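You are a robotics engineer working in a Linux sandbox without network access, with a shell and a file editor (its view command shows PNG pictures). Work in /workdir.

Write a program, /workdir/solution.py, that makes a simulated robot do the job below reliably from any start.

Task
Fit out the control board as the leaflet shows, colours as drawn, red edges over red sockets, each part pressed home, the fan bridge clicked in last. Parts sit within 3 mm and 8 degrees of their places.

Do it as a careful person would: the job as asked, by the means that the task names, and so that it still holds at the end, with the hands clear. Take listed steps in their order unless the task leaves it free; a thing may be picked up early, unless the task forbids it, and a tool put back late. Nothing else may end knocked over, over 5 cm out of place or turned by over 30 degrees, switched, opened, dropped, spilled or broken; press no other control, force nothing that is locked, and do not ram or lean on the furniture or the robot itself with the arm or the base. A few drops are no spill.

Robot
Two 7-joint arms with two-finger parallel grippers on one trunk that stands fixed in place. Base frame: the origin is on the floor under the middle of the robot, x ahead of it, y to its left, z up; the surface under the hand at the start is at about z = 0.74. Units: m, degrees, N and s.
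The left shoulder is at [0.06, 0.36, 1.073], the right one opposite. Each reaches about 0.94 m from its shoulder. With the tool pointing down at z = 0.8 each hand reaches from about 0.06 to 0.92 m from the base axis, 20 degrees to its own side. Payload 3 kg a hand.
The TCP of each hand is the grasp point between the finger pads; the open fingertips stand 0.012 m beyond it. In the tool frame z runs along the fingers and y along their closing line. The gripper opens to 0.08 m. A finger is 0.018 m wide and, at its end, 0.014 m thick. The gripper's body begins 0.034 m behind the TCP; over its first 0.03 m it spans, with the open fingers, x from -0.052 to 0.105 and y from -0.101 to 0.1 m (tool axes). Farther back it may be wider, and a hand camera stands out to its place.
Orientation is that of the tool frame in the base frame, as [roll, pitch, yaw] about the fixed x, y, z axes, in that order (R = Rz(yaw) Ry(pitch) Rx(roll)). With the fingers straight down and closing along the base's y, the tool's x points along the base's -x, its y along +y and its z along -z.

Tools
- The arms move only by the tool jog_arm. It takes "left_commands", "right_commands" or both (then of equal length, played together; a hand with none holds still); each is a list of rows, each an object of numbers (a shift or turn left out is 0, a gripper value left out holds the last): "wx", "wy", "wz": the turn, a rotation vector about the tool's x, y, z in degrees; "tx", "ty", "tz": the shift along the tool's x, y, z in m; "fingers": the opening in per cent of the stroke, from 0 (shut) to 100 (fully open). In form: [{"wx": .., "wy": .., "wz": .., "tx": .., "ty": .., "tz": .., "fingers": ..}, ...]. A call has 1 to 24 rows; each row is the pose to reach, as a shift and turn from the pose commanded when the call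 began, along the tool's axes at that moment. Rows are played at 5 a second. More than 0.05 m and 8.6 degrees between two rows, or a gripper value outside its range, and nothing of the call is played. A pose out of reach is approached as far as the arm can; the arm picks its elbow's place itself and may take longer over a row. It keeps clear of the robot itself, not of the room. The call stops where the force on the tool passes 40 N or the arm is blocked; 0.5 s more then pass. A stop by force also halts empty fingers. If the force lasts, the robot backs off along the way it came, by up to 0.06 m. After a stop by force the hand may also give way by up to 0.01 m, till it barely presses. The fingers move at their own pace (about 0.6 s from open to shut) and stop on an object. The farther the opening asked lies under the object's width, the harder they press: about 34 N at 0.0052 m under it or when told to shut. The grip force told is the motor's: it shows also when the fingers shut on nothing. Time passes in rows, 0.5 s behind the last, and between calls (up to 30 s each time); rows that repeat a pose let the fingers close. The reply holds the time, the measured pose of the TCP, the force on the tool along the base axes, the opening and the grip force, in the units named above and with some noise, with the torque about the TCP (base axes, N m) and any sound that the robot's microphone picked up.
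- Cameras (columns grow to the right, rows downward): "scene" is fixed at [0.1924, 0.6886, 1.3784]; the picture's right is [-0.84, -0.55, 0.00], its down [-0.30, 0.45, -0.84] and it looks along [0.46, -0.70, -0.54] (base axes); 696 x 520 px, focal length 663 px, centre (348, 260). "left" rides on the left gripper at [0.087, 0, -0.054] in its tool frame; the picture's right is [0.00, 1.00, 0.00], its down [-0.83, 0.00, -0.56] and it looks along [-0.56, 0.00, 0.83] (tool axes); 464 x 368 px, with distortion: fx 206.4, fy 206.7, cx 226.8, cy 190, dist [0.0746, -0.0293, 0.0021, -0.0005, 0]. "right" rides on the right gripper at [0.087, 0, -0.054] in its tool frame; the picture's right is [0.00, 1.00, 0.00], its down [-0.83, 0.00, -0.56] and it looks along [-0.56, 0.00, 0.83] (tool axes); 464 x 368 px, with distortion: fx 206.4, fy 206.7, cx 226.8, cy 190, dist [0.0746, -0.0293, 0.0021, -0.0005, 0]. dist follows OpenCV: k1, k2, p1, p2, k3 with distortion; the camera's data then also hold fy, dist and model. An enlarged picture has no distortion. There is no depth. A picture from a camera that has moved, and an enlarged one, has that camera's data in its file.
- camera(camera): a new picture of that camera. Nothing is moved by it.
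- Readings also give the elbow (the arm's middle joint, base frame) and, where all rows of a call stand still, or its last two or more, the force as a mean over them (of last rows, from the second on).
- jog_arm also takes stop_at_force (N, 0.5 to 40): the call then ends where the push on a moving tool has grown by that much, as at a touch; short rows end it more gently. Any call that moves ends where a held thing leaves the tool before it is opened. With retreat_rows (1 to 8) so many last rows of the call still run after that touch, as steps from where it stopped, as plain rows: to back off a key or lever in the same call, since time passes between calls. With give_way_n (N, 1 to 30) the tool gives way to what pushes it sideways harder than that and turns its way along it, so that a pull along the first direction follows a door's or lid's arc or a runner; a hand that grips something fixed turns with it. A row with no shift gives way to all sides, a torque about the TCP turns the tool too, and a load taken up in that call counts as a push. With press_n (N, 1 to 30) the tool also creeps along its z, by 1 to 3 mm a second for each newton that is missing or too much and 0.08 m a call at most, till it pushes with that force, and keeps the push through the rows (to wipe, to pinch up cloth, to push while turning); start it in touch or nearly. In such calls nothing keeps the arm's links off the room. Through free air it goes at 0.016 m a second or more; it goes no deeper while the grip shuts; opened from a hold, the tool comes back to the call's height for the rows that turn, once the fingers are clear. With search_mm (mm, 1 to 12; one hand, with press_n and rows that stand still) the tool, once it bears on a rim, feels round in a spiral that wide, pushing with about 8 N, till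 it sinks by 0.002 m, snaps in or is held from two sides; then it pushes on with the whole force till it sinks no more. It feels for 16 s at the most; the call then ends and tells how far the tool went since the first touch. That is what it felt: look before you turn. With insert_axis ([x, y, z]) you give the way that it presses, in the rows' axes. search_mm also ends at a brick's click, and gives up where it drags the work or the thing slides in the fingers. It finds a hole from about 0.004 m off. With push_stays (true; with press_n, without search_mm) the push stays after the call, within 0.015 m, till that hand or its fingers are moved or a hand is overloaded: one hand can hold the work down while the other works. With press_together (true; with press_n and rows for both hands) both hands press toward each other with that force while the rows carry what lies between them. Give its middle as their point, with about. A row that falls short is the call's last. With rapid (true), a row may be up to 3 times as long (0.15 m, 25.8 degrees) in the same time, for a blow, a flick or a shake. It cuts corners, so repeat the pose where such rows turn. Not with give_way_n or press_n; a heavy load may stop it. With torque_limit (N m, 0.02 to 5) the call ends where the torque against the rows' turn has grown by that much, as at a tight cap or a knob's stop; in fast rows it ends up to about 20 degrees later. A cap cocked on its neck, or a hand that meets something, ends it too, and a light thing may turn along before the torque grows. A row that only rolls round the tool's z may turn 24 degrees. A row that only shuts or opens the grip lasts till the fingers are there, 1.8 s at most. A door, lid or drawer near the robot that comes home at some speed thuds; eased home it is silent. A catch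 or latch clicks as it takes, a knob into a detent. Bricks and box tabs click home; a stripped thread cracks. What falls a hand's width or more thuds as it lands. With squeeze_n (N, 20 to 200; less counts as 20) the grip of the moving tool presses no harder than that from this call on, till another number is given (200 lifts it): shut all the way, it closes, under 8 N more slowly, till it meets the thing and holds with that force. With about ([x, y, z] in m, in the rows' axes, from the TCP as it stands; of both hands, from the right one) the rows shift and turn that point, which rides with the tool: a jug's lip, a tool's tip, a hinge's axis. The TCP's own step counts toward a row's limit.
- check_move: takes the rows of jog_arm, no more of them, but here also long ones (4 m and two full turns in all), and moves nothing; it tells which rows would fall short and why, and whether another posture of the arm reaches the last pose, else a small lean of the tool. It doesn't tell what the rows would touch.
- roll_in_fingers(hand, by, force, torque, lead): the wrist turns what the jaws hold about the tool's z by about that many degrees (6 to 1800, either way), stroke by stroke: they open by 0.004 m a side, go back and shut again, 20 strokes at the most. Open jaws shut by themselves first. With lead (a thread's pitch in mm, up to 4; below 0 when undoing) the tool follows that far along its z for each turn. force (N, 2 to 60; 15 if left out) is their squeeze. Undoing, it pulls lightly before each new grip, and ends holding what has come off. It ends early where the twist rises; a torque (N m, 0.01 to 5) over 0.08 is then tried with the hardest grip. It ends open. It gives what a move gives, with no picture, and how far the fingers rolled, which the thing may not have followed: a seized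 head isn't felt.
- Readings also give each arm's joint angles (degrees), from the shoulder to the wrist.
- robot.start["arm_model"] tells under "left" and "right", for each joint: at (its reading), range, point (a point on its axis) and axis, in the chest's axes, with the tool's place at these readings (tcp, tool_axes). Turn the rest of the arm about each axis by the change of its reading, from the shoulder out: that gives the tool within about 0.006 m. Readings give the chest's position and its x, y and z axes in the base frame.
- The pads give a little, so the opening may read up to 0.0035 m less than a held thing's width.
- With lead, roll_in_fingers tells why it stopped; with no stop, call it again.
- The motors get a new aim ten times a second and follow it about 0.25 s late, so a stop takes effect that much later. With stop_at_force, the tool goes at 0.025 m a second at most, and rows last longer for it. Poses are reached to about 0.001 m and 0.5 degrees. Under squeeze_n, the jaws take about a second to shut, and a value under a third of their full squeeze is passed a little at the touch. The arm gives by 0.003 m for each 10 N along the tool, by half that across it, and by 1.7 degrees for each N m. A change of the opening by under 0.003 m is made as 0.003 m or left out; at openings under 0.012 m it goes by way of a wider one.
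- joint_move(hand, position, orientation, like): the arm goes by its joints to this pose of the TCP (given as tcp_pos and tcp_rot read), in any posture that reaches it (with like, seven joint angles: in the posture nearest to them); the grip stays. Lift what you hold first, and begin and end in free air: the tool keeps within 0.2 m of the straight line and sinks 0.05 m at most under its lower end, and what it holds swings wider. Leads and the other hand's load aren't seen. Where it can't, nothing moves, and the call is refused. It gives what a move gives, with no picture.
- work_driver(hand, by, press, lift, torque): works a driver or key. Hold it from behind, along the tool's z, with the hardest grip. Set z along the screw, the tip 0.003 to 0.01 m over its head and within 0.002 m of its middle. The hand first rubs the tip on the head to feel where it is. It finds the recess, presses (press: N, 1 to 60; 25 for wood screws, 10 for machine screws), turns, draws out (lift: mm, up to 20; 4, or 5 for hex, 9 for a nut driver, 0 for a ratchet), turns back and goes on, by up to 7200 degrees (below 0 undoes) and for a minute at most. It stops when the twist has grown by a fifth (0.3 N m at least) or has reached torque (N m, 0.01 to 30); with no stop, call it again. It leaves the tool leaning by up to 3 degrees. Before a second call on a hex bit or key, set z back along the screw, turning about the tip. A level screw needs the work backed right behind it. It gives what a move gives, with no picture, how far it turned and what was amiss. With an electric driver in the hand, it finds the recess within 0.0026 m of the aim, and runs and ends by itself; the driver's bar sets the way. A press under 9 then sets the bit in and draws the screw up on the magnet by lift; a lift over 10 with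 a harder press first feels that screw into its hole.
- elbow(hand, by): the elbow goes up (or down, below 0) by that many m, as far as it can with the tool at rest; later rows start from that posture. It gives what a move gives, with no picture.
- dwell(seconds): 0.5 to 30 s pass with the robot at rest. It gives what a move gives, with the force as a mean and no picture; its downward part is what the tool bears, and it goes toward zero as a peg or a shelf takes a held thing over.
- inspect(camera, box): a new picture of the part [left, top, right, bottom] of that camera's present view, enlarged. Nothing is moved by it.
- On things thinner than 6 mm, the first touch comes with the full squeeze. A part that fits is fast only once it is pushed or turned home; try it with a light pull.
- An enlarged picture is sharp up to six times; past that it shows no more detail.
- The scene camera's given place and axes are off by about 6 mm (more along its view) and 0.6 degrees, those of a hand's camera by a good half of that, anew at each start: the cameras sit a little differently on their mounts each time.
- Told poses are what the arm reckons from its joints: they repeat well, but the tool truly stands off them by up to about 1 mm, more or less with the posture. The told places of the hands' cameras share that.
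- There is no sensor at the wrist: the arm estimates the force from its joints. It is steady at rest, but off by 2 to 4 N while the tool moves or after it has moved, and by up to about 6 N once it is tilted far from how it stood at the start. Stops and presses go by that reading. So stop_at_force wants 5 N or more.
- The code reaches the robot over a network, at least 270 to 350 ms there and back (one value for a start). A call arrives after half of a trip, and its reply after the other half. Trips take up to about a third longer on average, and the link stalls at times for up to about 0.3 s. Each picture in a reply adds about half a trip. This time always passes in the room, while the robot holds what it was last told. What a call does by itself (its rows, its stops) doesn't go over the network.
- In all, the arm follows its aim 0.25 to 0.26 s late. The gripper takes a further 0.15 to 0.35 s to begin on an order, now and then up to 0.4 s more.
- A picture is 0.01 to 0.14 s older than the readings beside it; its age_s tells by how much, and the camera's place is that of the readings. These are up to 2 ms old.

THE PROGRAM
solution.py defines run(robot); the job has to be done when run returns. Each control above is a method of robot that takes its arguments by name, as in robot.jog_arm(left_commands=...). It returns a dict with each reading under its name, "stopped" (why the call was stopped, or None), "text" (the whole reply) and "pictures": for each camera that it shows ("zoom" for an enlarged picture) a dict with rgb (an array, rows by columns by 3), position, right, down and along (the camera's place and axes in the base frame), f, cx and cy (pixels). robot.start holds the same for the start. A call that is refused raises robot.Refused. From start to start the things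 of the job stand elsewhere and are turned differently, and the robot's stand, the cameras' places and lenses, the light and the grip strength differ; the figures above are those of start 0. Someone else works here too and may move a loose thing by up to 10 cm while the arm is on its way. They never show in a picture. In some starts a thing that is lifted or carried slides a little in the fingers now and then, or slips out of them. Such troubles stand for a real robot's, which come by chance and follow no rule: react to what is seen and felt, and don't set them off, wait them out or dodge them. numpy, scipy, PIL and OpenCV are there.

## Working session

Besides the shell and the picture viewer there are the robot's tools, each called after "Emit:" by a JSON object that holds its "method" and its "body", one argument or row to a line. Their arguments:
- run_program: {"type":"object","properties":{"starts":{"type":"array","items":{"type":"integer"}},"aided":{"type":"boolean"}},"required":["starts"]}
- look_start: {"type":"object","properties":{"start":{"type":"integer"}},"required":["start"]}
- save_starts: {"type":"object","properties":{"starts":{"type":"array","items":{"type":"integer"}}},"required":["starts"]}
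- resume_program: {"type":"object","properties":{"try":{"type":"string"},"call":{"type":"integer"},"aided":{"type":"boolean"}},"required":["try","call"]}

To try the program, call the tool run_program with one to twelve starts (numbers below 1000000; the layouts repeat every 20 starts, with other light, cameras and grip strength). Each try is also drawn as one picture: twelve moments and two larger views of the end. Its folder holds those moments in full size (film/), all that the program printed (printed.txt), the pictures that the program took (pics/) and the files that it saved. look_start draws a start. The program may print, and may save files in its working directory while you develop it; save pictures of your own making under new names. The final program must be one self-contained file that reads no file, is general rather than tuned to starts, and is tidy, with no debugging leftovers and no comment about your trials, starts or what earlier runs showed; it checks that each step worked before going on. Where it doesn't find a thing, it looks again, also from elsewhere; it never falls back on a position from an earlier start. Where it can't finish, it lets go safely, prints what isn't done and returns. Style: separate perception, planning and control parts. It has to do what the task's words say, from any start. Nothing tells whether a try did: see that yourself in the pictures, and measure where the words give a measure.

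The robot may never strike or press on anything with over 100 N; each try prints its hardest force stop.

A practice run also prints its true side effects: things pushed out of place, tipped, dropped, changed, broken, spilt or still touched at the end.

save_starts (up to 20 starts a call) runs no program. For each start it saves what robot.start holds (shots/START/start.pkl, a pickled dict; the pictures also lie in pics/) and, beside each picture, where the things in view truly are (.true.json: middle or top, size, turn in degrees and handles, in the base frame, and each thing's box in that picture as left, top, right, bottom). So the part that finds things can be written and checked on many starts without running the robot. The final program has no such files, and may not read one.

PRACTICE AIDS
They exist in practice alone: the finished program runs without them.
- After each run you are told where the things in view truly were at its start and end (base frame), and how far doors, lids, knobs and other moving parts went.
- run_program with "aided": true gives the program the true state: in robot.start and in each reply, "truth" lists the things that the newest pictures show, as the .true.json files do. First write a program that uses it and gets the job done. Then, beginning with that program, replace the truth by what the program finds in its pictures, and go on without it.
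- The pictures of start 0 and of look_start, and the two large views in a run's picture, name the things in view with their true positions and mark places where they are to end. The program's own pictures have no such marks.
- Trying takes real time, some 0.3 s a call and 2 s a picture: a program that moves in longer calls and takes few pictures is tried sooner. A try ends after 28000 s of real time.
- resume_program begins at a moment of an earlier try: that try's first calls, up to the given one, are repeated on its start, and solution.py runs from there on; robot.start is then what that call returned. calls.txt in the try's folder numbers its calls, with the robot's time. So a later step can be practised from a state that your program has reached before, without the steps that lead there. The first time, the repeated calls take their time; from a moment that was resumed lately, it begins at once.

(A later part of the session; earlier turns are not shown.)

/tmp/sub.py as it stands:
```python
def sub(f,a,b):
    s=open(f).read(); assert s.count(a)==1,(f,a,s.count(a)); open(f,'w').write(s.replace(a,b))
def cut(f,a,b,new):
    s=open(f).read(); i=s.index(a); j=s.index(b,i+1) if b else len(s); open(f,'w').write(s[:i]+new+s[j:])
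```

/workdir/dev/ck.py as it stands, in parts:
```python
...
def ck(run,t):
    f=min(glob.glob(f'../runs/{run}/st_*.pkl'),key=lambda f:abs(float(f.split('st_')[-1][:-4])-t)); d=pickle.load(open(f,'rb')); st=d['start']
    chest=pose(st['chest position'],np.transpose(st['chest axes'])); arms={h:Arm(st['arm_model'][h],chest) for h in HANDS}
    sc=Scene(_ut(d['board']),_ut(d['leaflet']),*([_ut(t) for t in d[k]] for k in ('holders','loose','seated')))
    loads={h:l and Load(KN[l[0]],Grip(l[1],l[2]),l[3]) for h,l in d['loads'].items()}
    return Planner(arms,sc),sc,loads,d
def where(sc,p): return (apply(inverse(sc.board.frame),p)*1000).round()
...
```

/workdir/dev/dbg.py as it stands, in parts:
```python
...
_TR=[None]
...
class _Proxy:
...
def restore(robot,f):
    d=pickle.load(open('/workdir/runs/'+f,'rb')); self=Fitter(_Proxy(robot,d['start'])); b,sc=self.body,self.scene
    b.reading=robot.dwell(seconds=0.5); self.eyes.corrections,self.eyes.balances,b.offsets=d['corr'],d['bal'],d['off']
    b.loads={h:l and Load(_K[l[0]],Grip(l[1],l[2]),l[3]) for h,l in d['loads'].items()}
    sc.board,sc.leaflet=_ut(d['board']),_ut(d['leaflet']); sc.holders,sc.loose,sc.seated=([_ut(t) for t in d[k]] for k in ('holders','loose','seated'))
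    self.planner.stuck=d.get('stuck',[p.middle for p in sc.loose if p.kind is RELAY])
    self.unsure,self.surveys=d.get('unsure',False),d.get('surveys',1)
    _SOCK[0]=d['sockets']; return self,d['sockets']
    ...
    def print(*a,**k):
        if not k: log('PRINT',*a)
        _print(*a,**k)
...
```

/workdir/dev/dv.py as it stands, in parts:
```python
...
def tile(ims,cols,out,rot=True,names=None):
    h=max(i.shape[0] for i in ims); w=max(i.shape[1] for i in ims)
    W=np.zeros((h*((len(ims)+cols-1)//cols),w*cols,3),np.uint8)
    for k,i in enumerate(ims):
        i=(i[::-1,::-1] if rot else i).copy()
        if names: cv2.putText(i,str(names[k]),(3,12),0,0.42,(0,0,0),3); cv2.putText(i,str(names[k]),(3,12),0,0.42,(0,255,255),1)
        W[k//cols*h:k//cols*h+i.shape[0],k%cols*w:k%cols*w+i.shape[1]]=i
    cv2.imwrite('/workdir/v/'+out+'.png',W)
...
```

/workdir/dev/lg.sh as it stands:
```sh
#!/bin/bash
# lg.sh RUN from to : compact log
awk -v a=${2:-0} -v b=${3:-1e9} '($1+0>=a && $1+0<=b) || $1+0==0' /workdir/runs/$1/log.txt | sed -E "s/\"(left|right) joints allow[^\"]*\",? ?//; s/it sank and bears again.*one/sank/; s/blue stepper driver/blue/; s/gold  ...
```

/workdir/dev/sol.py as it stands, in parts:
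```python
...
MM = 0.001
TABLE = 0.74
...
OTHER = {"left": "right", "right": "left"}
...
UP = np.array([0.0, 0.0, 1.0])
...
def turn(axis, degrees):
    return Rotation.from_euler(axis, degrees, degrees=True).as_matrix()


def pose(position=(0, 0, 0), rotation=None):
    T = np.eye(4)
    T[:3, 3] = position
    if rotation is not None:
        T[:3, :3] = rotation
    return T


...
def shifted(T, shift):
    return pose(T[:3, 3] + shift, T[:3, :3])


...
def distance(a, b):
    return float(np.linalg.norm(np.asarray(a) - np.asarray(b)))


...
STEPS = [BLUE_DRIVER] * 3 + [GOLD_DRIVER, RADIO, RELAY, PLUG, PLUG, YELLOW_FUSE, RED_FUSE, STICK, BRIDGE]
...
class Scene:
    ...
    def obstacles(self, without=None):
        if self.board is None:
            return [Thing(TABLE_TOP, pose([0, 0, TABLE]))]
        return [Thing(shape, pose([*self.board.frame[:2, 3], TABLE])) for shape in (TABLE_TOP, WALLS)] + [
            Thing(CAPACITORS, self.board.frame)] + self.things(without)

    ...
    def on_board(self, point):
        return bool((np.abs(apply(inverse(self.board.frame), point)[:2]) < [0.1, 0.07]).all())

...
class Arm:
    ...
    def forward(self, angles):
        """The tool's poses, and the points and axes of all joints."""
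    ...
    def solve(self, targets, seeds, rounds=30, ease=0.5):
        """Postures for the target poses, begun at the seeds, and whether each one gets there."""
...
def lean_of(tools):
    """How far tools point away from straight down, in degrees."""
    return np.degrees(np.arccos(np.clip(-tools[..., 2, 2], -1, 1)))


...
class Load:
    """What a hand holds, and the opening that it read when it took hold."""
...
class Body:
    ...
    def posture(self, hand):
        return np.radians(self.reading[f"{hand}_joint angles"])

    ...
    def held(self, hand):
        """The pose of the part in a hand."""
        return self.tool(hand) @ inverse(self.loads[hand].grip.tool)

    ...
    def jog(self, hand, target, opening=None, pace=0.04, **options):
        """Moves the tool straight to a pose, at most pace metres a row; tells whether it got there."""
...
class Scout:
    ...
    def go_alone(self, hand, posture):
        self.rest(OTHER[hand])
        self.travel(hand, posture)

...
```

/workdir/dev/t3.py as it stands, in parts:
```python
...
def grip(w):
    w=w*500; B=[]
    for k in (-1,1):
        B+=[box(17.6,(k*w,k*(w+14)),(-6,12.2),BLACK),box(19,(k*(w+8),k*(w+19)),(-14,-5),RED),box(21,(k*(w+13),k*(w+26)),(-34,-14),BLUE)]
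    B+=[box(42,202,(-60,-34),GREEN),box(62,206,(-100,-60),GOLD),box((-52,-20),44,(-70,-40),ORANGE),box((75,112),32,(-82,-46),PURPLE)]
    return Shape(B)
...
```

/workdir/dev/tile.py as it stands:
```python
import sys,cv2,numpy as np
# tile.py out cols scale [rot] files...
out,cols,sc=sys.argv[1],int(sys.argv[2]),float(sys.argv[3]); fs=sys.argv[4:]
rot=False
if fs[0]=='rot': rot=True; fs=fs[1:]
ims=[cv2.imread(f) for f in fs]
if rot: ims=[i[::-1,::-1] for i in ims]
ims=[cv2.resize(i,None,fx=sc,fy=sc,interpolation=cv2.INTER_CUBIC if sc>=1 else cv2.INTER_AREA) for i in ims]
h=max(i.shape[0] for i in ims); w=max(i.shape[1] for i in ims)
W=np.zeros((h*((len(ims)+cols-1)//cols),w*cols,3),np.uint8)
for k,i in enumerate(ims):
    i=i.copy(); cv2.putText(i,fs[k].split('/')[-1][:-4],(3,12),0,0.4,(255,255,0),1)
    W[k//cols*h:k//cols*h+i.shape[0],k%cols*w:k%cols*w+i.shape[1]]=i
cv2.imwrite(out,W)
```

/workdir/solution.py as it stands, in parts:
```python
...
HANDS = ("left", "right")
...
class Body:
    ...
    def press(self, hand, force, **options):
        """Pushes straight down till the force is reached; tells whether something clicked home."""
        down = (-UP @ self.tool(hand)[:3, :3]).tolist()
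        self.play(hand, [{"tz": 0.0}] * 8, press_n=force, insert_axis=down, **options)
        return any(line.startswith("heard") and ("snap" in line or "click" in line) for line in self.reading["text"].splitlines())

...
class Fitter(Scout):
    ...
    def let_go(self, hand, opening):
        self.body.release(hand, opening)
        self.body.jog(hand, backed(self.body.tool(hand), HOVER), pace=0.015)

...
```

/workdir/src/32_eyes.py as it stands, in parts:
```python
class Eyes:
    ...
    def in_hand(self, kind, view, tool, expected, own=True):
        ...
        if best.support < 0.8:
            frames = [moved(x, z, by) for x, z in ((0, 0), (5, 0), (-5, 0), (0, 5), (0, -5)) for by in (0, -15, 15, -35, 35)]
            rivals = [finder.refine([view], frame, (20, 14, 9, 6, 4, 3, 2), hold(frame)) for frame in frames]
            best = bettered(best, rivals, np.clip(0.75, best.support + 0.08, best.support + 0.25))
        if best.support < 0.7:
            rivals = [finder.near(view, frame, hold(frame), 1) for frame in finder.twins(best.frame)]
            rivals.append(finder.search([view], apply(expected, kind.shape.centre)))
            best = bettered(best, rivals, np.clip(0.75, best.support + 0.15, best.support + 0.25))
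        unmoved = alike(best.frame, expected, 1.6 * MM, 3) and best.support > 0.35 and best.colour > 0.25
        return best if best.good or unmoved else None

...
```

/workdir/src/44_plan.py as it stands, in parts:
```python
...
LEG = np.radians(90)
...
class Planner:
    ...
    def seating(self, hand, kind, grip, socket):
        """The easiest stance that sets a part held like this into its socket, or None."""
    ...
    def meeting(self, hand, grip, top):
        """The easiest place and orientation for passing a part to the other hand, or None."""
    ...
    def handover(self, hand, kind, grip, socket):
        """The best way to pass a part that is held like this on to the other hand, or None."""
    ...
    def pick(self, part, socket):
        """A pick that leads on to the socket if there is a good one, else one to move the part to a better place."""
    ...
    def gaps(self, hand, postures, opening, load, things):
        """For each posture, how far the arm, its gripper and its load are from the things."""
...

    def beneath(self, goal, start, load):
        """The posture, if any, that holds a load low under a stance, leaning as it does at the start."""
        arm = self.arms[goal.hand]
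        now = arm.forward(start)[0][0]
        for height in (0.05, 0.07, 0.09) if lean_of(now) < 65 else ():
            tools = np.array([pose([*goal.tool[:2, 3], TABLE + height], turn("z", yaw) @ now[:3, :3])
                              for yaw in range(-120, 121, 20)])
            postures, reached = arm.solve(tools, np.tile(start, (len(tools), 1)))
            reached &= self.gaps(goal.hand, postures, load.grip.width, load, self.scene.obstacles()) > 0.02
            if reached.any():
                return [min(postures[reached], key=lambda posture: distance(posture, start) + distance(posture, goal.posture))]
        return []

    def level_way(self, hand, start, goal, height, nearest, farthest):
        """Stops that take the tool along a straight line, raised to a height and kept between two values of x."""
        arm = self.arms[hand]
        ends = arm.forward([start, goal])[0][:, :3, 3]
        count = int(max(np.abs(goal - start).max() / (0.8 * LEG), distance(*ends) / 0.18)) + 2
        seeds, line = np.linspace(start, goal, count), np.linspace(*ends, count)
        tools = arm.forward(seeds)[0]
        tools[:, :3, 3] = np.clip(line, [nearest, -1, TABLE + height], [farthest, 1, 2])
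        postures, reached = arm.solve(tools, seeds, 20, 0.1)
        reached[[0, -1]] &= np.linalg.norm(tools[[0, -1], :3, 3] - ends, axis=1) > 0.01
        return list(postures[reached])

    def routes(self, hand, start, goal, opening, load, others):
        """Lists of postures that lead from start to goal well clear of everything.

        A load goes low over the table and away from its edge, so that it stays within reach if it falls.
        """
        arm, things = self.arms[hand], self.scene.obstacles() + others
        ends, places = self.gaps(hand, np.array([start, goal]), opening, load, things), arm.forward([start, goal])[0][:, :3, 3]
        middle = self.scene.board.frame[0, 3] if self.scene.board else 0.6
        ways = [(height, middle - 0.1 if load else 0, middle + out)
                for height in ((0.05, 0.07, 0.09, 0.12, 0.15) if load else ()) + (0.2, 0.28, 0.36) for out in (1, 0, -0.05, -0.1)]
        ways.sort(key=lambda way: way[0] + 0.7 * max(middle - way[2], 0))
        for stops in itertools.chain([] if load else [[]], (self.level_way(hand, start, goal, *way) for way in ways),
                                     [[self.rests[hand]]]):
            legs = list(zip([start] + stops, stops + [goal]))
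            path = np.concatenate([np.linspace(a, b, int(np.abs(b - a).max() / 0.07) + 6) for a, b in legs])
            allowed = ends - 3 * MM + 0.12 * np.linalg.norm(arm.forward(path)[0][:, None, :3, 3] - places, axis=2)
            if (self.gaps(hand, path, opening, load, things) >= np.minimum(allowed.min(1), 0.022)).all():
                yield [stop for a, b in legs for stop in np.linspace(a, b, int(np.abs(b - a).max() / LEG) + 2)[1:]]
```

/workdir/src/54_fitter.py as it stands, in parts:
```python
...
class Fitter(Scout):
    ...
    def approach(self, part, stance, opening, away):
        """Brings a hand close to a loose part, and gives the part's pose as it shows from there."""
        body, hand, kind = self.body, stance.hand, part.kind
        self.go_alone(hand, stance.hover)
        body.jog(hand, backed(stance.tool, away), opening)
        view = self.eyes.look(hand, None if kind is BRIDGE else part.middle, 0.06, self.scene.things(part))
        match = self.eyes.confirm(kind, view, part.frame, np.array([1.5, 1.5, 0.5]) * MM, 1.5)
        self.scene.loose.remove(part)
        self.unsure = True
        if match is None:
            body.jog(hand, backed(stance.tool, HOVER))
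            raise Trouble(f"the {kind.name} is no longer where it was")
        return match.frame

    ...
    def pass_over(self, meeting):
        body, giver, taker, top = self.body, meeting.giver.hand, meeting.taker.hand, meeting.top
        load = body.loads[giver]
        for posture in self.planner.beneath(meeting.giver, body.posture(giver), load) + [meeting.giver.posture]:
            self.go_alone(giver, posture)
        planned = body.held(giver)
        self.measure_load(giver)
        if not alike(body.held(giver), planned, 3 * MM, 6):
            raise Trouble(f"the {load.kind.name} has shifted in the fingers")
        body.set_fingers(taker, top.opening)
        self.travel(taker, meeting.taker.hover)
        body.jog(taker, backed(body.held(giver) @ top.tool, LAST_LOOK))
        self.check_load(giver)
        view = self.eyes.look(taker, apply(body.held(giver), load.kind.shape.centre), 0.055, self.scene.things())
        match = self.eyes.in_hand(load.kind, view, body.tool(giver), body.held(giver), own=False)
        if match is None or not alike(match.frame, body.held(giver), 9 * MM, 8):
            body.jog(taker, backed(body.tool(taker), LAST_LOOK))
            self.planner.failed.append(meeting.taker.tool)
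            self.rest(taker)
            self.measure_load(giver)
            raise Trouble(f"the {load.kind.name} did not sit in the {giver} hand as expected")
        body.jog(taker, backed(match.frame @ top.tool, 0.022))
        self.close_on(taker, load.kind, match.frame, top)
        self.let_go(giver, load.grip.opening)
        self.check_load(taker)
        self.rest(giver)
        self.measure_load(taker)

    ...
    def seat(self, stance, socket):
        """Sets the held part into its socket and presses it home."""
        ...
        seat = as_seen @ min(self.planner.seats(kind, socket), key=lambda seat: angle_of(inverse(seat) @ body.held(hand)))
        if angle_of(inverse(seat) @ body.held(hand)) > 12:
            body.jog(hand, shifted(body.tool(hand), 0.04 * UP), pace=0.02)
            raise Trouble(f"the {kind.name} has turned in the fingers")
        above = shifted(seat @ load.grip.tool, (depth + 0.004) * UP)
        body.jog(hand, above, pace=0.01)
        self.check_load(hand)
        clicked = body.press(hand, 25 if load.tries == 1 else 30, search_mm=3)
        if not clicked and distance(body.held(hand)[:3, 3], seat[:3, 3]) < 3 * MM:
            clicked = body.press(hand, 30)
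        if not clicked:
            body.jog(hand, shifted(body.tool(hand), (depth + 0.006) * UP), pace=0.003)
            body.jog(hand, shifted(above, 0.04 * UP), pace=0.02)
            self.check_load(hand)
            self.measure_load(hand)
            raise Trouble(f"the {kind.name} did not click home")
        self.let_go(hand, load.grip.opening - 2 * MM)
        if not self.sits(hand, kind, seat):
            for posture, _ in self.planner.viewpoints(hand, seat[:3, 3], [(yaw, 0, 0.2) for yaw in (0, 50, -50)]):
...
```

```bash
cd /workdir && dev/lg.sh 029_start55 0 1e9 170 | grep -A45 "SLIP"
```

```text
1010.9   SLIP at [203. -83. 104.]
1010.9 PRINT Trouble: the firmware stick slipped out of the fingers.
1010.9 SURVEY 1
1045.6   identify o096_id firmware stick [ 227. -104.    8.] T err [-1.3 -1.7 -0.1] tilt 90/91
1045.6 surveyed; missing [] holders 2 leaflet [-28. 173.   0.]
1045.6 PICK firmware stick right w42.6 lean0 own91 m-1.50 at [ -0.  -11.    9.9] close [ 0.17  0.01 -0.99]
1054.1   conf OK o097 s0.95 c0.95 [-0.2  0.1 -0.2] [ 0.2 -0.2  0.4] T err [-1.  -1.6 -0.1] tilt 90/91
1059.6   closed right 0.0413 44.5 [0.8, -1.0, 1.4]
1062.0   along o098 False
1063.9   hand OK o099 s0.83 c0.90 [-0.6  0.3  0.7] [2.4 0.5 0. ] T err [ 0.1 -1.  -0.1] tilt 88/88
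1063.9 PUT right [283.  12.  15.]
1074.6    play right {'stop_at_force': 6} ["stopped in row 7 (right hand): the force on the tool changed by as much as was asked; the commanded pose now lies on the row's
1074.6    jog short right [-0.4 -0.3 -0.2] [-0.   0.1 -0. ]
1089.5   identify o100_id firmware stick [283.  12.   4.] T err [-0.4 -0.8  0.1] tilt 90/90
1089.5 PICK firmware stick right w17.0 lean0 own90 m0.41 at [  0.  -12.5   9.1] close [-1.  0.  0.]
1096.5   conf OK o101 s0.85 c0.95 [0.2 0.2 0.3] [-0.3 -0.   0.3] T err [-0.6 -1.1 -0.1] tilt 90/91
1102.1   closed right 0.0156 45.3 [1.3, 0.2, 0.5]
1105.2   hand OK o102 s0.90 c0.74 [0.4 0.  0. ] [ 0.2  0.  -0.1] T err [-0.6 -1.3  0.2] tilt 90/90
1105.2 PASS right top w8.0 tip22.9 close[0. 1. 0.] m0.90 z0.82
1119.4   hand FAIL o103 s0.78 c0.23 [0. 0. 0.] [ 0.  0. -0.] T err [-0.9 -0.4  0.7] tilt 44/45
1124.3 PRINT Trouble: the firmware stick does not show between the fingers.
1124.3 PASS right top w8.0 tip22.9 close[0. 1. 0.] m0.90 z0.82
1126.9   hand FAIL o104 s0.78 c0.23 [0. 0. 0.] [-0. -0.  0.] T err [-1.  -0.4  0.4] tilt 44/45
1132.0 PRINT Trouble: the firmware stick does not show between the fingers.
1132.0 PASS right top w8.0 tip22.9 close[0. 1. 0.] m0.90 z0.82
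1134.6   hand FAIL o105 s0.78 c0.23 [0. 0. 0.] [ 0.  0. -0.] T err [-1.2 -0.5 -0.1] tilt 44/45
1139.4 PRINT Trouble: the firmware stick does not show between the fingers.
1139.4 PASS right top w8.0 tip22.9 close[0. 1. 0.] m0.90 z0.82
1142.0   hand FAIL o106 s0.78 c0.23 [0. 0. 0.] [ 0.  0. -0.] T err [-1.3 -0.6  0.2] tilt 44/45
1146.7 PRINT Trouble: the firmware stick does not show between the fingers.
1146.7 PUT right [186.  32.  16.]
1171.8   identify o107_id firmware stick [186.  33.   4.] T err [-0.6 -0.8  0.3] tilt 90/91
1171.8 PICK firmware stick right w17.0 lean1 own90 m0.27 at [  0.  -12.5   5.1] close [1. 0. 0.]
1180.3   conf OK o108 s0.82 c0.97 [-0.2  0.9 -0. ] [ 1.1 -0.3  0.4] T err [-0.8 -0.9 -0.4] tilt 90/90
1185.9   closed right 0.0156 45.1 [0.6, 0.1, -0.3]
1189.2   hand OK o109 s0.93 c0.94 [-0.5  0.1 -0.2] [-0.1  0.   0.1] T err [-0.6 -1.3 -0.2] tilt 90/90
1189.2 PASS right top w17.0 tip18.4 close[1. 0. 0.] m0.86 z0.82
1199.9   hand OK o110 s0.94 c0.90 [0.  0.1 0.1] [ 0.  -0.1 -0. ] T err [-1.1 -1.2 -0.3] tilt 45/45
1208.4   conf OK o111 s0.93 c0.95 [ 1.  -2.2  0.3] [-0.6  0.   0.1] T err [-0.7 -1.5  0.9] tilt 45/45
1213.5   closed left 0.0161 44.4 [-0.1, -1.3, -1.1]
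1221.6   hand OK o112 s0.96 c0.89 [-0.5  0.2 -0.5] [-0.1 -0.  -0.1] T err [-0.8 -1.1  0.3] tilt 45/46
1221.6 SEAT left 10
1234.1   hand OK o113 s0.88 c0.84 [0.  0.3 0.2] [-0.1 -0.  -0. ] T err [ 0.2 -1.1  0.5] tilt 0/0
1234.1   board o114_board [0.2 0.6 0.7] [-0.  -0.   0.2] s0.84
1240.7   press CLICK 25 ['search_mm'] [-0.5 -1.1  1.1] [ 0.4 -0.3  0.3] 0.0161
1243.9   conf OK o115 s0.86 c0.96 [ 0.1 -0.1  0.4] [ 0.6 -0.3 -0. ] T err [-0.  -0.9  0.8] tilt 1/1
```

```bash
cd /workdir && python dev/tile.py v/a.png 2 0.6 runs/029_start55/o102_hand.jpg runs/029_start55/o103_hand.jpg; awk '$2>455 && $2<476' runs/029_start48/calls.txt; ls runs/029_start48/st_04*; cat src/24_search.py
```

```text
226 456.2 s joint_move
227 457.7 s joint_move
228 459.1 s jog_arm
229 459.3 s inspect
230 462.0 s camera
231 463.6 s jog_arm
232 471.2 s jog_arm
233 472.8 s jog_arm
234 474.7 s jog_arm
235 475.0 s inspect
runs/029_start48/st_0416.6.pkl
runs/029_start48/st_0444.1.pkl
runs/029_start48/st_0474.7.pkl
runs/029_start48/st_0493.5.pkl


# ======================================================================================
# Perception: finding how a part lies
# ======================================================================================

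@dataclass
class Match:
    """A pose of a part, with the shares of its outline and of its colours that the pictures bear out."""
    frame: np.ndarray
    seen: list
    support: float
    colour: float
    score: float

    @property
    def good(self):
        return self.support > 0.45 and self.colour > 0.3 and self.support + self.colour > 0.95


class Finder:
    """Compares a picture with small drawings of a shape, seen from all sides."""

    CELLS = 22
    WORTH = {BLACK: 0.5, PALE: 0.15, NONE: 0.05}

    def __init__(self, shape):
        self.shape = shape
        self.cell = 2 * np.linalg.norm(shape.corners - shape.centre, axis=1).max() / self.CELLS
        self.palette = sorted(set(shape.colour))
        self.worth = np.float32([self.WORTH.get(colour, 1.0) for colour in self.palette])
        height = np.linspace(-1, 1, 220) * 0.997
        around = np.arange(220) * np.pi * (3 - np.sqrt(5))
        looks = np.column_stack([np.sqrt(1 - height ** 2) * np.cos(around),
                                 np.sqrt(1 - height ** 2) * np.sin(around), height])
        self.sides = [axes(UP, look) for look in looks]
        self.drawings = np.array([self.draw(side).ravel() for side in self.sides])

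    def grid(self, cells, fine):
        ticks = (np.arange(cells * fine) + 0.5 - cells * fine / 2) * self.cell / fine
        return np.stack(list(np.meshgrid(ticks, ticks)) + [np.zeros((cells * fine,) * 2)], -1)

    def draw(self, side):
        away = 0.13 + 2 * self.shape.radius
        rays = (self.grid(self.CELLS, 3).reshape(-1, 3) + [0, 0, away]) @ side.T
        depth, number = self.shape.cast(self.shape.centre - side[:, 2] * away, rays)
        colour = np.where(np.isfinite(depth), self.shape.colour[number], -1)
        share = (colour[:, None] == self.palette).reshape(self.CELLS, 3, self.CELLS, 3, -1)
        return share.mean((1, 3), dtype=np.float32)

    def evidence(self, view, rows=slice(None), columns=slice(None)):
        """For pixels and each colour of the shape: above zero where the shape is likely to show it there."""
        seen = view.colours[rows, columns][..., self.palette]
        fresh = 1 - 0.7 * view.expected[rows, columns][..., self.palette]
        return seen * self.worth * fresh - 0.8 * (1 - seen)

    def guesses(self, view, near, count):
        """The likeliest poses with the middle about at this place, all unlike each other."""
        slack = 5
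        scale = view.f / distance(near, view.camera[:3, 3])
        evidence = cv2.GaussianBlur(self.evidence(view) * view.open[..., None], (0, 0), 0.35 * self.cell * scale)
        evidence = evidence.reshape(evidence.shape[:2] + (-1,))
        facing = axes(view.camera[:3, 1], near - view.camera[:3, 3])
        grid, found = self.grid(self.CELLS + 2 * slack, 1), []
        for roll in range(0, 360, 12):
            plane = pose(near, facing @ turn("z", roll))
            pixels = view.pixels(grid, plane)
            patch = sample(evidence, pixels).reshape(grid.shape[:2] + (-1,)) * view.inside(pixels)[..., None]
            windows = np.lib.stride_tricks.sliding_window_view(patch, (self.CELLS,) * 2, (0, 1))
            scores = windows.transpose(0, 1, 3, 4, 2).reshape((2 * slack + 1) ** 2, -1) @ self.drawings.T
            for side in np.argsort(-scores.max(0))[:25]:
                row, column = divmod(scores[:, side].argmax(), 2 * slack + 1)
                middle = pose(np.array([column - slack, row - slack, 0]) * self.cell, self.sides[side].T)
                found.append((scores[:, side].max(), plane @ middle @ pose(-self.shape.centre)))
        chosen = []
        for _, frame in sorted(found, key=lambda pair: -pair[0]):
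            if all(angle_of(frame[:3, :3].T @ other[:3, :3]) > 28 for other in chosen):
                chosen.append(frame)
                if len(chosen) == count:
                    break
        return chosen

    def rate(self, views, frame, seen):
        """How well a pose explains the pictures."""
        found = agreed = wanted = 0.0
        for view, there in zip(views, seen):
            middle = apply(there, self.shape.centre)
            plane = pose(middle, axes(view.camera[:3, 1], middle - view.camera[:3, 3]))
            pixels = view.pixels(self.grid(self.CELLS, 3).reshape(-1, 3), plane)
            pixels = np.rint(pixels[view.inside(pixels)]).astype(int)
            depth, number = view.cast(self.shape, there, pixels)
            hit = np.isfinite(depth) & (view.cover(pixels) > depth - 2 * MM)
            layer = np.searchsorted(self.palette, self.shape.colour[number[hit]])
            rows, columns = pixels[hit, 1], pixels[hit, 0]
            found += self.evidence(view, rows, columns)[np.arange(len(layer)), layer].sum()
            agreed += view.colours[rows, columns, self.shape.colour[number[hit]]] @ self.worth[layer]
            wanted += self.worth[layer].sum()
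        support, length = edge_support(views, self.shape, seen)
        cover = found / len(views) / (3 * self.CELLS) ** 2
        nearness = (0.13 + self.shape.radius) / np.mean([distance(apply(frame, self.shape.centre), view.camera[:3, 3]) for view in views])
        score = cover * nearness ** 2 + 0.1 * support + 0.012 * length * nearness / self.shape.radius
        return Match(frame, seen, support, agreed / (wanted + 1), score)

    def refine(self, views, frame, reaches, hold=None, play=0.0):
        return self.rate(views, *fit_shape(views, self.shape, frame, reaches, hold, play))

    def near(self, view, frame, hold, span=2):
        """The pose near this one that explains a view best; span is how many small steps it looks aside."""
        scale = view.f / distance(apply(frame, self.shape.centre), view.camera[:3, 3])
        tries = [self.refine([view], frame, np.geomspace(min(3 * MM * scale, 26), 2, 8), hold)]
        for step in sorted(itertools.product(range(-span, span + 1), repeat=2), key=np.linalg.norm):
            if np.linalg.norm(step) > span or max(match.support for match in tries) > 0.88:
                break
            start = shifted(frame, view.camera[:3, :2] @ step * 1.3 * MM)
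            tries.append(self.refine([view], start, (10, 7, 5, 4, 3, 2), hold))
        return self.refine([view], max(tries, key=lambda match: match.score).frame, (6, 4, 4, 3, 2), hold)

    def twins(self, frame):
        """The other poses in which the shape's largest box fills about the same room."""
        body = self.shape.half.prod(1).argmax()
        middle, half = self.shape.middle[body], self.shape.half[body]
        return [frame @ pose(middle, rotation) @ pose(-middle) for rotation in Rotation.create_group("O").as_matrix()
                if angle_of(rotation) > 1 and np.allclose(np.abs(rotation) @ half, half, rtol=0.15)]

    def search(self, views, near, floor=-np.inf):
        """The pose that explains the views best, of those that keep above a floor."""
        def worth(match):
            return match.score - (apply(match.frame, self.shape.corners)[:, 2].min() < floor - 3 * MM)

        tries = []
        for frame in itertools.chain(*zip(*(self.guesses(view, near, 10) for view in views))):
            tries.append(self.refine(views, frame, (30, 20, 14, 9, 6, 4), play=0.7 * MM))
            if len(tries) >= 6 and max(tries, key=worth).support > 0.8:
                break
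        tries.sort(key=worth, reverse=True)
        twins = [self.rate(views, frame, [frame] * len(views))
                 for match in (tries[0], max(tries, key=lambda match: match.score)) for frame in self.twins(match.frame)]
        tries = tries[:3] + sorted(twins, key=worth)[-4:]
        best = max((self.refine(views, match.frame, (12, 8, 6, 4, 3, 2), play=0.7 * MM) for match in tries), key=worth)
        return self.refine(views, best.frame, (8, 6, 4, 3, 2), play=0.7 * MM)
```

View /workdir/v/a.png

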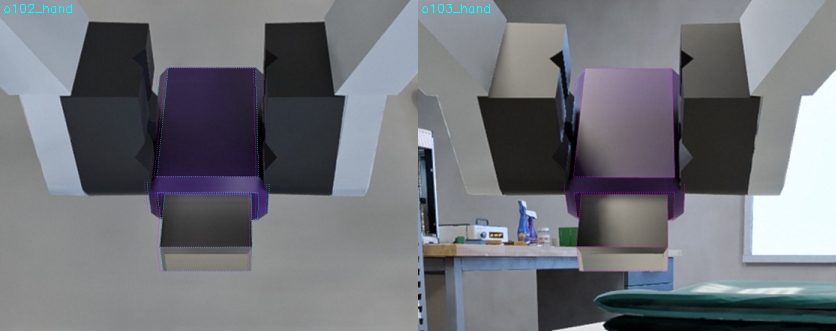

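```bash
cd /workdir && cat /tmp/sub.py; python - <<'E'
import sys; sys.path.insert(0,'/tmp')
from sub import *
sub('src/32_eyes.py',"best.support > 0.35 and best.colour > 0.25","best.support > max(0.35, 0.62 - best.colour)")
E
cat > dev/x5.py <<'E'
def _run(robot):
    fitter,sockets=restore(robot,open('/workdir/dev/resume.txt').read().strip())
    b=fitter.body; hand=next(h for h in HANDS if b.loads[h]); _SEAT[0]=3
    def tr():
        r=robot.camera(camera=hand); print([(t['centre'],t.get('tilt')) for t in _TR[0] if t['name']=='stepper driver' and t['centre'][2]>0.765], b.reading[hand+'_tcp_pos'],b.reading[hand+'_contact_force'])
    tr()
    print(b.press(hand,25)); tr()
    print(b.press(hand,30)); tr()
    fitter.let_go(hand,b.loads[hand].grip.opening-0.002); tr()
E
echo 029_start48/st_0444.1.pkl > dev/resume.txt; dev/build.sh dev/dbg.py; cat dev/x5.py >> solution.py
```

```text
def sub(f,a,b):
    s=open(f).read(); assert s.count(a)==1,(f,a,s.count(a)); open(f,'w').write(s.replace(a,b))
def cut(f,a,b,new):
    s=open(f).read(); i=s.index(a); j=s.index(b,i+1) if b else len(s); open(f,'w').write(s[:i]+new+s[j:])
```

Emit:
{"method": "resume_program", "body": {
  "try": "029_start48",
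  "call": 232,
  "aided": true
}}

```text
start 48: the program ran to its end; ended at 486 s after 9 calls; force stops 0; side effects: none; picture: runs/032_start48/film.png
truly, at the start (base frame, m): stepper driver middle [0.385, 0.13, 0.749], turned 4.0 degrees; terminal plug middle [0.658, 0.158, 0.747], turned -19.0 degrees; relay middle [0.443, -0.015, 0.748], turned 160.0 degrees; stepper driver middle [0.473, 0.04, 0.749], turned 10.0 degrees; terminal plug middle [0.709, 0.257, 0.747], turned -177.0 degrees; stepper driver middle [0.462, 0.164, 0.749], turned 150.0 degrees; blade fuse middle [0.401, -0.211, 0.756], turned -75.0 degrees; stepper driver middle [0.567, -0.478, 0.749], turned 165.0 degrees; firmware stick middle [0.428, -0.312, 0.766], turned -75.0 degrees; radio module middle [0.436, -0.13, 0.75], turned 163.0 degrees; blade fuse middle [0.469, -0.247, 0.756], turned -75.0 degrees; fan bridge middle [0.692, -0.382, 0.763], turned 2.0 degrees; parts holder middle [0.565, 0.185, 0.746], turned -90.0 degrees; parts holder middle [0.441, -0.254, 0.748], turned -75.0 degrees; leaflet middle [0.805, -0.059, 0.873], turned -83.0 degrees
truly, at the end (base frame, m): stepper driver middle [0.385, 0.13, 0.749], turned 4.0 degrees; terminal plug middle [0.658, 0.158, 0.747], turned -19.0 degrees; relay middle [0.443, -0.015, 0.748], turned 160.0 degrees; stepper driver middle [0.625, -0.034, 0.771], turned -90.0 degrees; terminal plug middle [0.709, 0.257, 0.747], turned -177.0 degrees; stepper driver middle [0.625, -0.098, 0.771], turned -90.0 degrees; blade fuse middle [0.401, -0.211, 0.756], turned -75.0 degrees; stepper driver middle [0.625, -0.002, 0.771], turned -90.0 degrees; firmware stick middle [0.428, -0.312, 0.766], turned -75.0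 degrees; radio module middle [0.436, -0.13, 0.75], turned 163.0 degrees; blade fuse middle [0.469, -0.247, 0.756], turned -75.0 degrees; fan bridge middle [0.692, -0.382, 0.763], turned 2.0 degrees; leaflet middle [0.805, -0.059, 0.873], turned -83.0 degrees; parts holder middle [0.441, -0.254, 0.748], turned -75.0 degrees; parts holder middle [0.565, 0.185, 0.746], turned -90.0 degrees; folded teal t-shirt middle [0.593, 0.638, 0.769], turned -89.0 degrees
[([0.625, -0.034, 0.771], 0), ([0.625, -0.098, 0.773], 1), ([0.625, -0.002, 0.771], 0)] [0.624, -0.0994, 0.7831] [-1.9, -1.3, -2.3]
False
[([0.625, -0.034, 0.771], 0), ([0.626, -0.098, 0.771], 1), ([0.625, -0.002, 0.771], 0)] [0.6254, -0.0992, 0.7812] [-13.4, -7.5, 24.6]
False
[([0.625, -0.034, 0.771], 0), ([0.626, -0.098, 0.771], 1), ([0.625, -0.002, 0.771], 0)] [0.6254, -0.0992, 0.7811] [-15.1, -8.4, 28.7]
[([0.625, -0.034, 0.771], 0), ([0.625, -0.098, 0.771], 0), ([0.625, -0.002, 0.771], 0)] [0.6226, -0.0991, 0.8353] [-0.4, -0.6, 1.4]
```

```bash
cd /workdir && python - <<'E'
import sys; sys.path.insert(0,'/tmp')
from sub import *
f='src/44_plan.py'
cut(f,"    def beneath(self","    def level_way",'''    def low_over(self, hand, place, like, other, load, yaws=(0,)):
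        """The posture, if any, that holds a load as low over a place as is safe.

        The tool leans as in one posture, and is turned by one of the yaws toward the other.
        """
        arm = self.arms[hand]
        rotation = arm.forward(like)[0][0, :3, :3]
        for height in np.arange(0.05, 0.125, 0.01):
            tools = np.array([pose([*place[:2], TABLE + height], turn("z", yaw) @ rotation) for yaw in yaws])
            postures, reached = arm.solve(tools, np.tile(like, (len(tools), 1)), ease=0.1)
            reached &= self.gaps(hand, postures, load.grip.width, load, self.scene.obstacles()) > 0.02
            if reached.any():
                return [min(postures[reached], key=lambda posture: distance(posture, like) + distance(posture, other))]
        return []

    def way_to_meeting(self, goal, start, load):
        """Postures that bring a load low to under its meeting place, and only there tip it up."""
        low = lean_of(self.arms[goal.hand].forward(start)[0][0]) < 65
        yaws = range(-120, 121, 20)
        return (self.low_over(goal.hand, goal.tool[:3, 3], start, goal.posture, load, yaws) if low else []) + [goal.posture]

    def way_to_socket(self, goal, start, load):
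        """Postures that turn a load the right way low over the open table, and then bring it low over its socket."""
        tool, turned = self.arms[goal.hand].forward(start)[0][0], []
        if np.abs(goal.posture - start).max() > 0.8 * LEG and not self.scene.on_board(tool[:3, 3]):
            place = np.maximum(tool[:2, 3], [self.scene.board.frame[0, 3] - 0.07, -1])
            turned = self.low_over(goal.hand, place, goal.posture, start, load)
        return turned + (self.low_over(goal.hand, goal.tool[:3, 3], goal.posture, start, load) or [goal.hover])

''')
sub(f,"((0.05, 0.07, 0.09, 0.12, 0.15) if load else ())","((0.05, 0.065, 0.08, 0.095, 0.11, 0.13, 0.15) if load else ())")
f='src/54_fitter.py'
sub(f,"self.planner.beneath(meeting.giver, body.posture(giver), load) + [meeting.giver.posture]","self.planner.way_to_meeting(meeting.giver, body.posture(giver), load)")
sub(f,"""        self.go_alone(hand, stance.hover)
        body.jog(hand, shifted(stance.tool, (depth + 0.014) * UP), pace=0.02)""","""        for posture in self.planner.way_to_socket(stance, body.posture(hand), load):
            self.go_alone(hand, posture)
        body.jog(hand, shifted(stance.tool, (depth + 0.014) * UP), pace=0.02)""")
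sub(f,"""        if not clicked and distance(body.held(hand)[:3, 3], seat[:3, 3]) < 3 * MM:
            clicked = body.press(hand, 30)
""","""        if clicked or distance(body.held(hand)[:3, 3], seat[:3, 3]) < 3 * MM:
            clicked |= body.press(hand, 25 if clicked else 30)
""")
E
dev/build.sh; cat dev/dv.py; cat > dev/t40.py <<'E'
from ck import *
import sys,time,re
# routes to the socket for recorded states: posture from the last camera pose is not kept, so re-plan the meeting
def sim(pl,hand,start,goals,load):
    out=[]; arm=pl.arms[hand]; others=pl.resting[OTHER[hand]]; T=0; TB=0; H=0
    for g in goals:
        r=next(pl.routes(hand,start,g,load.grip.width,load,others),None)
        if r is None: out.append('NOWAY'); break
        for p in r:
            a,b=arm.forward([start,p])[0]; d=np.degrees(np.abs(p-start).max()); t=1.1+d/45
            mid=(a[:3,3]+b[:3,3])/2; T+=t
            if pl.scene.on_board(mid): TB+=t; H+=t*(mid[2]-TABLE)
            out.append('%s/%.0f'%(where(pl.scene,b[:3,3]).astype(int).tolist(),d)); start=p
    return out,T,TB,H*1000/max(TB,1e-6)
for run in sys.argv[1:]:
    for f in sorted(glob.glob(f'../runs/{run}/st_*.pkl')):
        t=float(f.split('st_')[-1][:-4]); pl,sc,loads,d=ck(run,t)
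        if len(sc.seated)>=12: continue
        kind,socket=STEPS[len(sc.seated)],d['sockets'][len(sc.seated)]
        if any(loads.values()) or d['unsure']: continue
        parts=[p for p in sc.loose if p.kind is kind]
        if not parts: continue
        part=parts[0]; pick=pl.pick(part,socket)
        if not pick: continue
        sc.loose.remove(part); hand=pick.stance.hand; load=Load(kind,pick.grip,pick.grip.width); arm=pl.arms[hand]
        start=arm.solve(shifted(pick.stance.tool,0.04*UP)[None],[pick.stance.posture],14,0.1)[0][0]
        st=pl.seating(hand,kind,pick.grip,socket)
        if not st:
            m=pl.handover(hand,kind,pick.grip,socket)
            if not m: continue
            hand,start,load=m.taker.hand,m.taker.posture,Load(kind,m.top,m.top.width); st=pl.seating(hand,kind,m.top,socket)
        o=sim(pl,hand,start,[st.hover],load); t0=time.process_time(); n=sim(pl,hand,start,pl.way_to_socket(st,start,load),load); t0=time.process_time()-t0
        print(run[4:],kind.name[:8],where(sc,pl.arms[hand].forward(start)[0][0,:3,3]),'old T%.1f B%.1f h%.0f'%o[1:],'new T%.1f B%.1f h%.0f'%n[1:],'cpu%.1f'%t0,' '.join(n[0]).replace(', ',','))
E
cd dev && export OMP_NUM_THREADS=1 && (python t40.py 029_start71 > /tmp/a.txt & python t40.py 029_start47 > /tmp/b.txt; wait); cat /tmp/a.txt /tmp/b.txt | cut -c1-260
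```

```text
import pickle,glob,sys,time
from sol import *
np.set_printoptions(precision=2,suppress=True,linewidth=200)
def load(f,corr=None,bal=(1,1,1)):
    r=pickle.load(open(f,'rb')); p=list(r['pictures'].values())[0]
    v=View(p,corr,bal); v.rep=r; v.name=f.split('/')[-1][:-4]
    if 'tool' in r: v.tool=pose(*r['tool'])
    return v
def img(v): return np.clip(v.rgb[:,:,::-1]*255,0,255).astype(np.uint8).copy()
def rect(v,T,xr,yr,z,s=5,grid=10):
    xs=np.arange(xr[0],xr[1],1/s); ys=np.arange(yr[1],yr[0],-1/s)
    P=np.stack(list(np.meshgrid(xs,ys))+[np.full((len(ys),len(xs)),z)],-1)*MM
    im=cv2.remap(img(v),v.pixels(P,T).astype(np.float32),None,cv2.INTER_CUBIC)
    o=im.copy()
    for x in np.arange(np.ceil(xr[0]/grid)*grid,xr[1],grid):
        u=int((x-xr[0])*s); cv2.line(o,(u,0),(u,len(ys)),(255,255,0),1); cv2.putText(im,'%d'%x,(u,10),0,0.35,(0,255,255),1)
    for y in np.arange(np.ceil(yr[0]/grid)*grid,yr[1],grid):
        u=int((yr[1]-y)*s); cv2.line(o,(0,u),(len(xs),u),(255,255,0),1); cv2.putText(im,'%d'%y,(0,u),0,0.35,(0,255,255),1)
    return cv2.addWeighted(im,0.75,o,0.25,0)
def overlay(v,items,s=1.5,im=None,col=(255,255,0)):
    im=cv2.resize(img(v),None,fx=s,fy=s,interpolation=cv2.INTER_CUBIC) if im is None else im
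    for sh,T in items:
        for p in outline(v,sh.fine,T,3/s,0,True)[1]:
            q=(p+0.5)*s-0.5; im[int(round(q[1])),int(round(q[0]))]=col
    return im
def tile(ims,cols,out,rot=True,names=None):
    h=max(i.shape[0] for i in ims); w=max(i.shape[1] for i in ims)
    W=np.zeros((h*((len(ims)+cols-1)//cols),w*cols,3),np.uint8)
    for k,i in enumerate(ims):
        i=(i[::-1,::-1] if rot else i).copy()
        if names: cv2.putText(i,str(names[k]),(3,12),0,0.42,(0,0,0),3); cv2.putText(i,str(names[k]),(3,12),0,0.42,(0,255,255),1)
        W[k//cols*h:k//cols*h+i.shape[0],k%cols*w:k%cols*w+i.shape[1]]=i
    cv2.imwrite('/workdir/v/'+out+'.png',W)
def unpv(L):
    out=[]
    for d in L:
        T=d['told']; v=View(dict(rgb=d['rgb'],f=d['f'],cx=d['centre'][0]+.5,cy=d['centre'][1]+.5,position=T[:3,3],down=T[:3,1],along=T[:3,2]),inverse(T)@d['camera'],[255/200]*3)
        v.open=d['open'].astype(np.float32); v.expected=np.unpackbits(d['expected'])[:v.expected.size].reshape(v.expected.shape).astype(np.float32); v.hidden_by=[(Shape(b),F) for b,F in d['hidden']]; out.append(v)
    return out
import json
def loadpng(f,corr=None,bal=(1,1,1)):
    p=json.load(open(f[:-4]+'.json')); p['rgb']=cv2.imread(f)[:,:,::-1].copy()
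    return View(p,corr,bal)
start71 blue ste [-207.   32.  104.] old T4.5 B2.2 h115 new T9.8 B2.7 h80 cpu0.4 [-207,32,82]/54 [-207,32,60]/48 [-207,0,80]/8 [-111,0,80]/9 [-16,0,80]/13 [-16,40,80]/11
start71 blue ste [-203.   46.  101.] old T4.1 B2.0 h111 new T9.4 B3.0 h80 cpu0.4 [-203,46,80]/65 [-203,46,60]/2 [-203,0,80]/11 [-78,0,80]/13 [48,0,80]/22 [48,40,80]/13
start71 gold ste [-204.   46.  105.] old T4.0 B1.9 h114 new T10.9 B2.8 h80 cpu0.5 [-204,0,105]/12 [-204,0,65]/68 [-204,46,60]/11 [-204,0,80]/11 [-94,0,80]/11 [16,0,80]/17 [16,40,80]/12
start71 gold ste [-173.   40.   83.] old T4.2 B2.2 h109 new T11.3 B2.7 h80 cpu0.4 [-173,40,67]/48 [-173,40,65]/53 [-173,40,50]/2 [-173,0,80]/17 [-78,0,80]/20 [16,0,80]/13 [16,40,80]/10
start71 radio mo [  39. -146.   66.] old T5.0 B1.9 h103 new T5.2 B1.4 h80 cpu0.2 [39,-100,66]/8 [39,-70,80]/66 [40,-4,80]/13
start71 relay [-170.   40.   90.] old T2.3 B0.0 h0 new T2.3 B0.0 h0 cpu0.1 [-62,-2,90]/56
start71 terminal [-173.   40.   82.] old T10.4 B2.3 h114 new T13.9 B0.0 h0 cpu0.6 [-173,40,110]/4 [-173,40,110]/56 [-173,40,110]/55 [-173,40,110]/54 [-173,40,110]/54 [-173,40,50]/6 [-76,-52,90]/50
start71 terminal [-173.   40.   82.] old T10.5 B4.6 h109 new T16.3 B1.2 h100 cpu1.1 [-173,40,110]/4 [-173,40,110]/56 [-173,40,110]/55 [-173,40,110]/54 [-173,40,110]/54 [-173,40,50]/6 [-173,40,110]/6 [-38,-52,110]/53 [-38,-52,90]/2
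start47 blue ste [-205.   40.   85.] old T7.1 B3.6 h112 new T9.7 B2.7 h80 cpu0.3 [-205,40,73]/50 [-205,40,60]/44 [-205,0,80]/7 [-111,0,80]/13 [-16,0,80]/16 [-16,40,80]/7
start47 blue ste [-170.   40.   79.] old T7.6 B3.8 h111 new T10.9 B2.6 h92 cpu0.6 [-170,40,95]/2 [-170,40,95]/62 [-170,40,95]/49 [-170,40,60]/4 [-170,40,95]/4 [-16,40,95]/18 [-16,40,80]/2
start47 blue ste [-201.   51.  100.] old T6.6 B3.2 h112 new T9.3 B2.9 h80 cpu0.5 [-201,51,65]/57 [-201,51,50]/2 [-201,0,80]/10 [-76,0,80]/18 [48,0,80]/25 [48,40,80]/8
start47 gold ste [-170.   40.   79.] old T7.6 B3.8 h111 new T12.2 B2.6 h80 cpu0.7 [-170,40,95]/2 [-170,40,95]/62 [-170,40,95]/49 [-170,40,60]/4 [-170,0,80]/7 [-77,0,80]/12 [16,0,80]/11 [16,40,80]/7
start47 radio mo [ 108. -139.   67.] old T7.4 B0.0 h0 new T8.6 B3.4 h133 cpu3.0 [-549,-124,290]/90 [-286,63,268]/45 [108,-70,70]/45 [40,-7,80]/8
start47 relay [-164.   40.   82.] old T4.6 B2.2 h115 new T6.2 B0.0 h0 cpu0.2 [-164,40,76]/61 [-164,40,70]/50 [-62,-2,90]/20
start47 terminal [-178.   40.   88.] old T5.0 B0.0 h0 new T6.9 B0.0 h0 cpu0.2 [-178,40,74]/63 [-178,40,60]/69 [-76,-52,90]/29
start47 terminal [-170.   40.   78.] old T9.7 B3.7 h128 new T13.8 B1.2 h100 cpu1.1 [-170,40,130]/7 [-170,40,130]/50 [-170,40,130]/58 [-170,40,130]/61 [-170,40,60]/8 [-170,40,110]/6 [-38,-52,110]/31 [-38,-52,90]/3
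start47 yellow f [183. -98.  71.] old T1.5 B0.0 h0 new T1.6 B0.0 h0 cpu0.1 [42,-49,80]/22
start47 red fuse [235. -41.  70.] old T3.0 B1.5 h104 new T5.4 B2.7 h92 cpu0.3 [235,-41,95]/5 [120,-45,95]/18 [4,-49,95]/18 [4,-49,80]/3
start47 firmware [287. -97.  75.] old T3.0 B0.0 h0 new T3.0 B0.0 h0 cpu0.1 [184,-64,77]/20 [81,-30,80]/15
start47 fan brid [202.  56.  77.] old T5.2 B2.6 h120 new T5.0 B2.5 h105 cpu0.4 [202,56,110]/5 [101,48,110]/9 [0,40,110]/9 [0,40,90]/3
```

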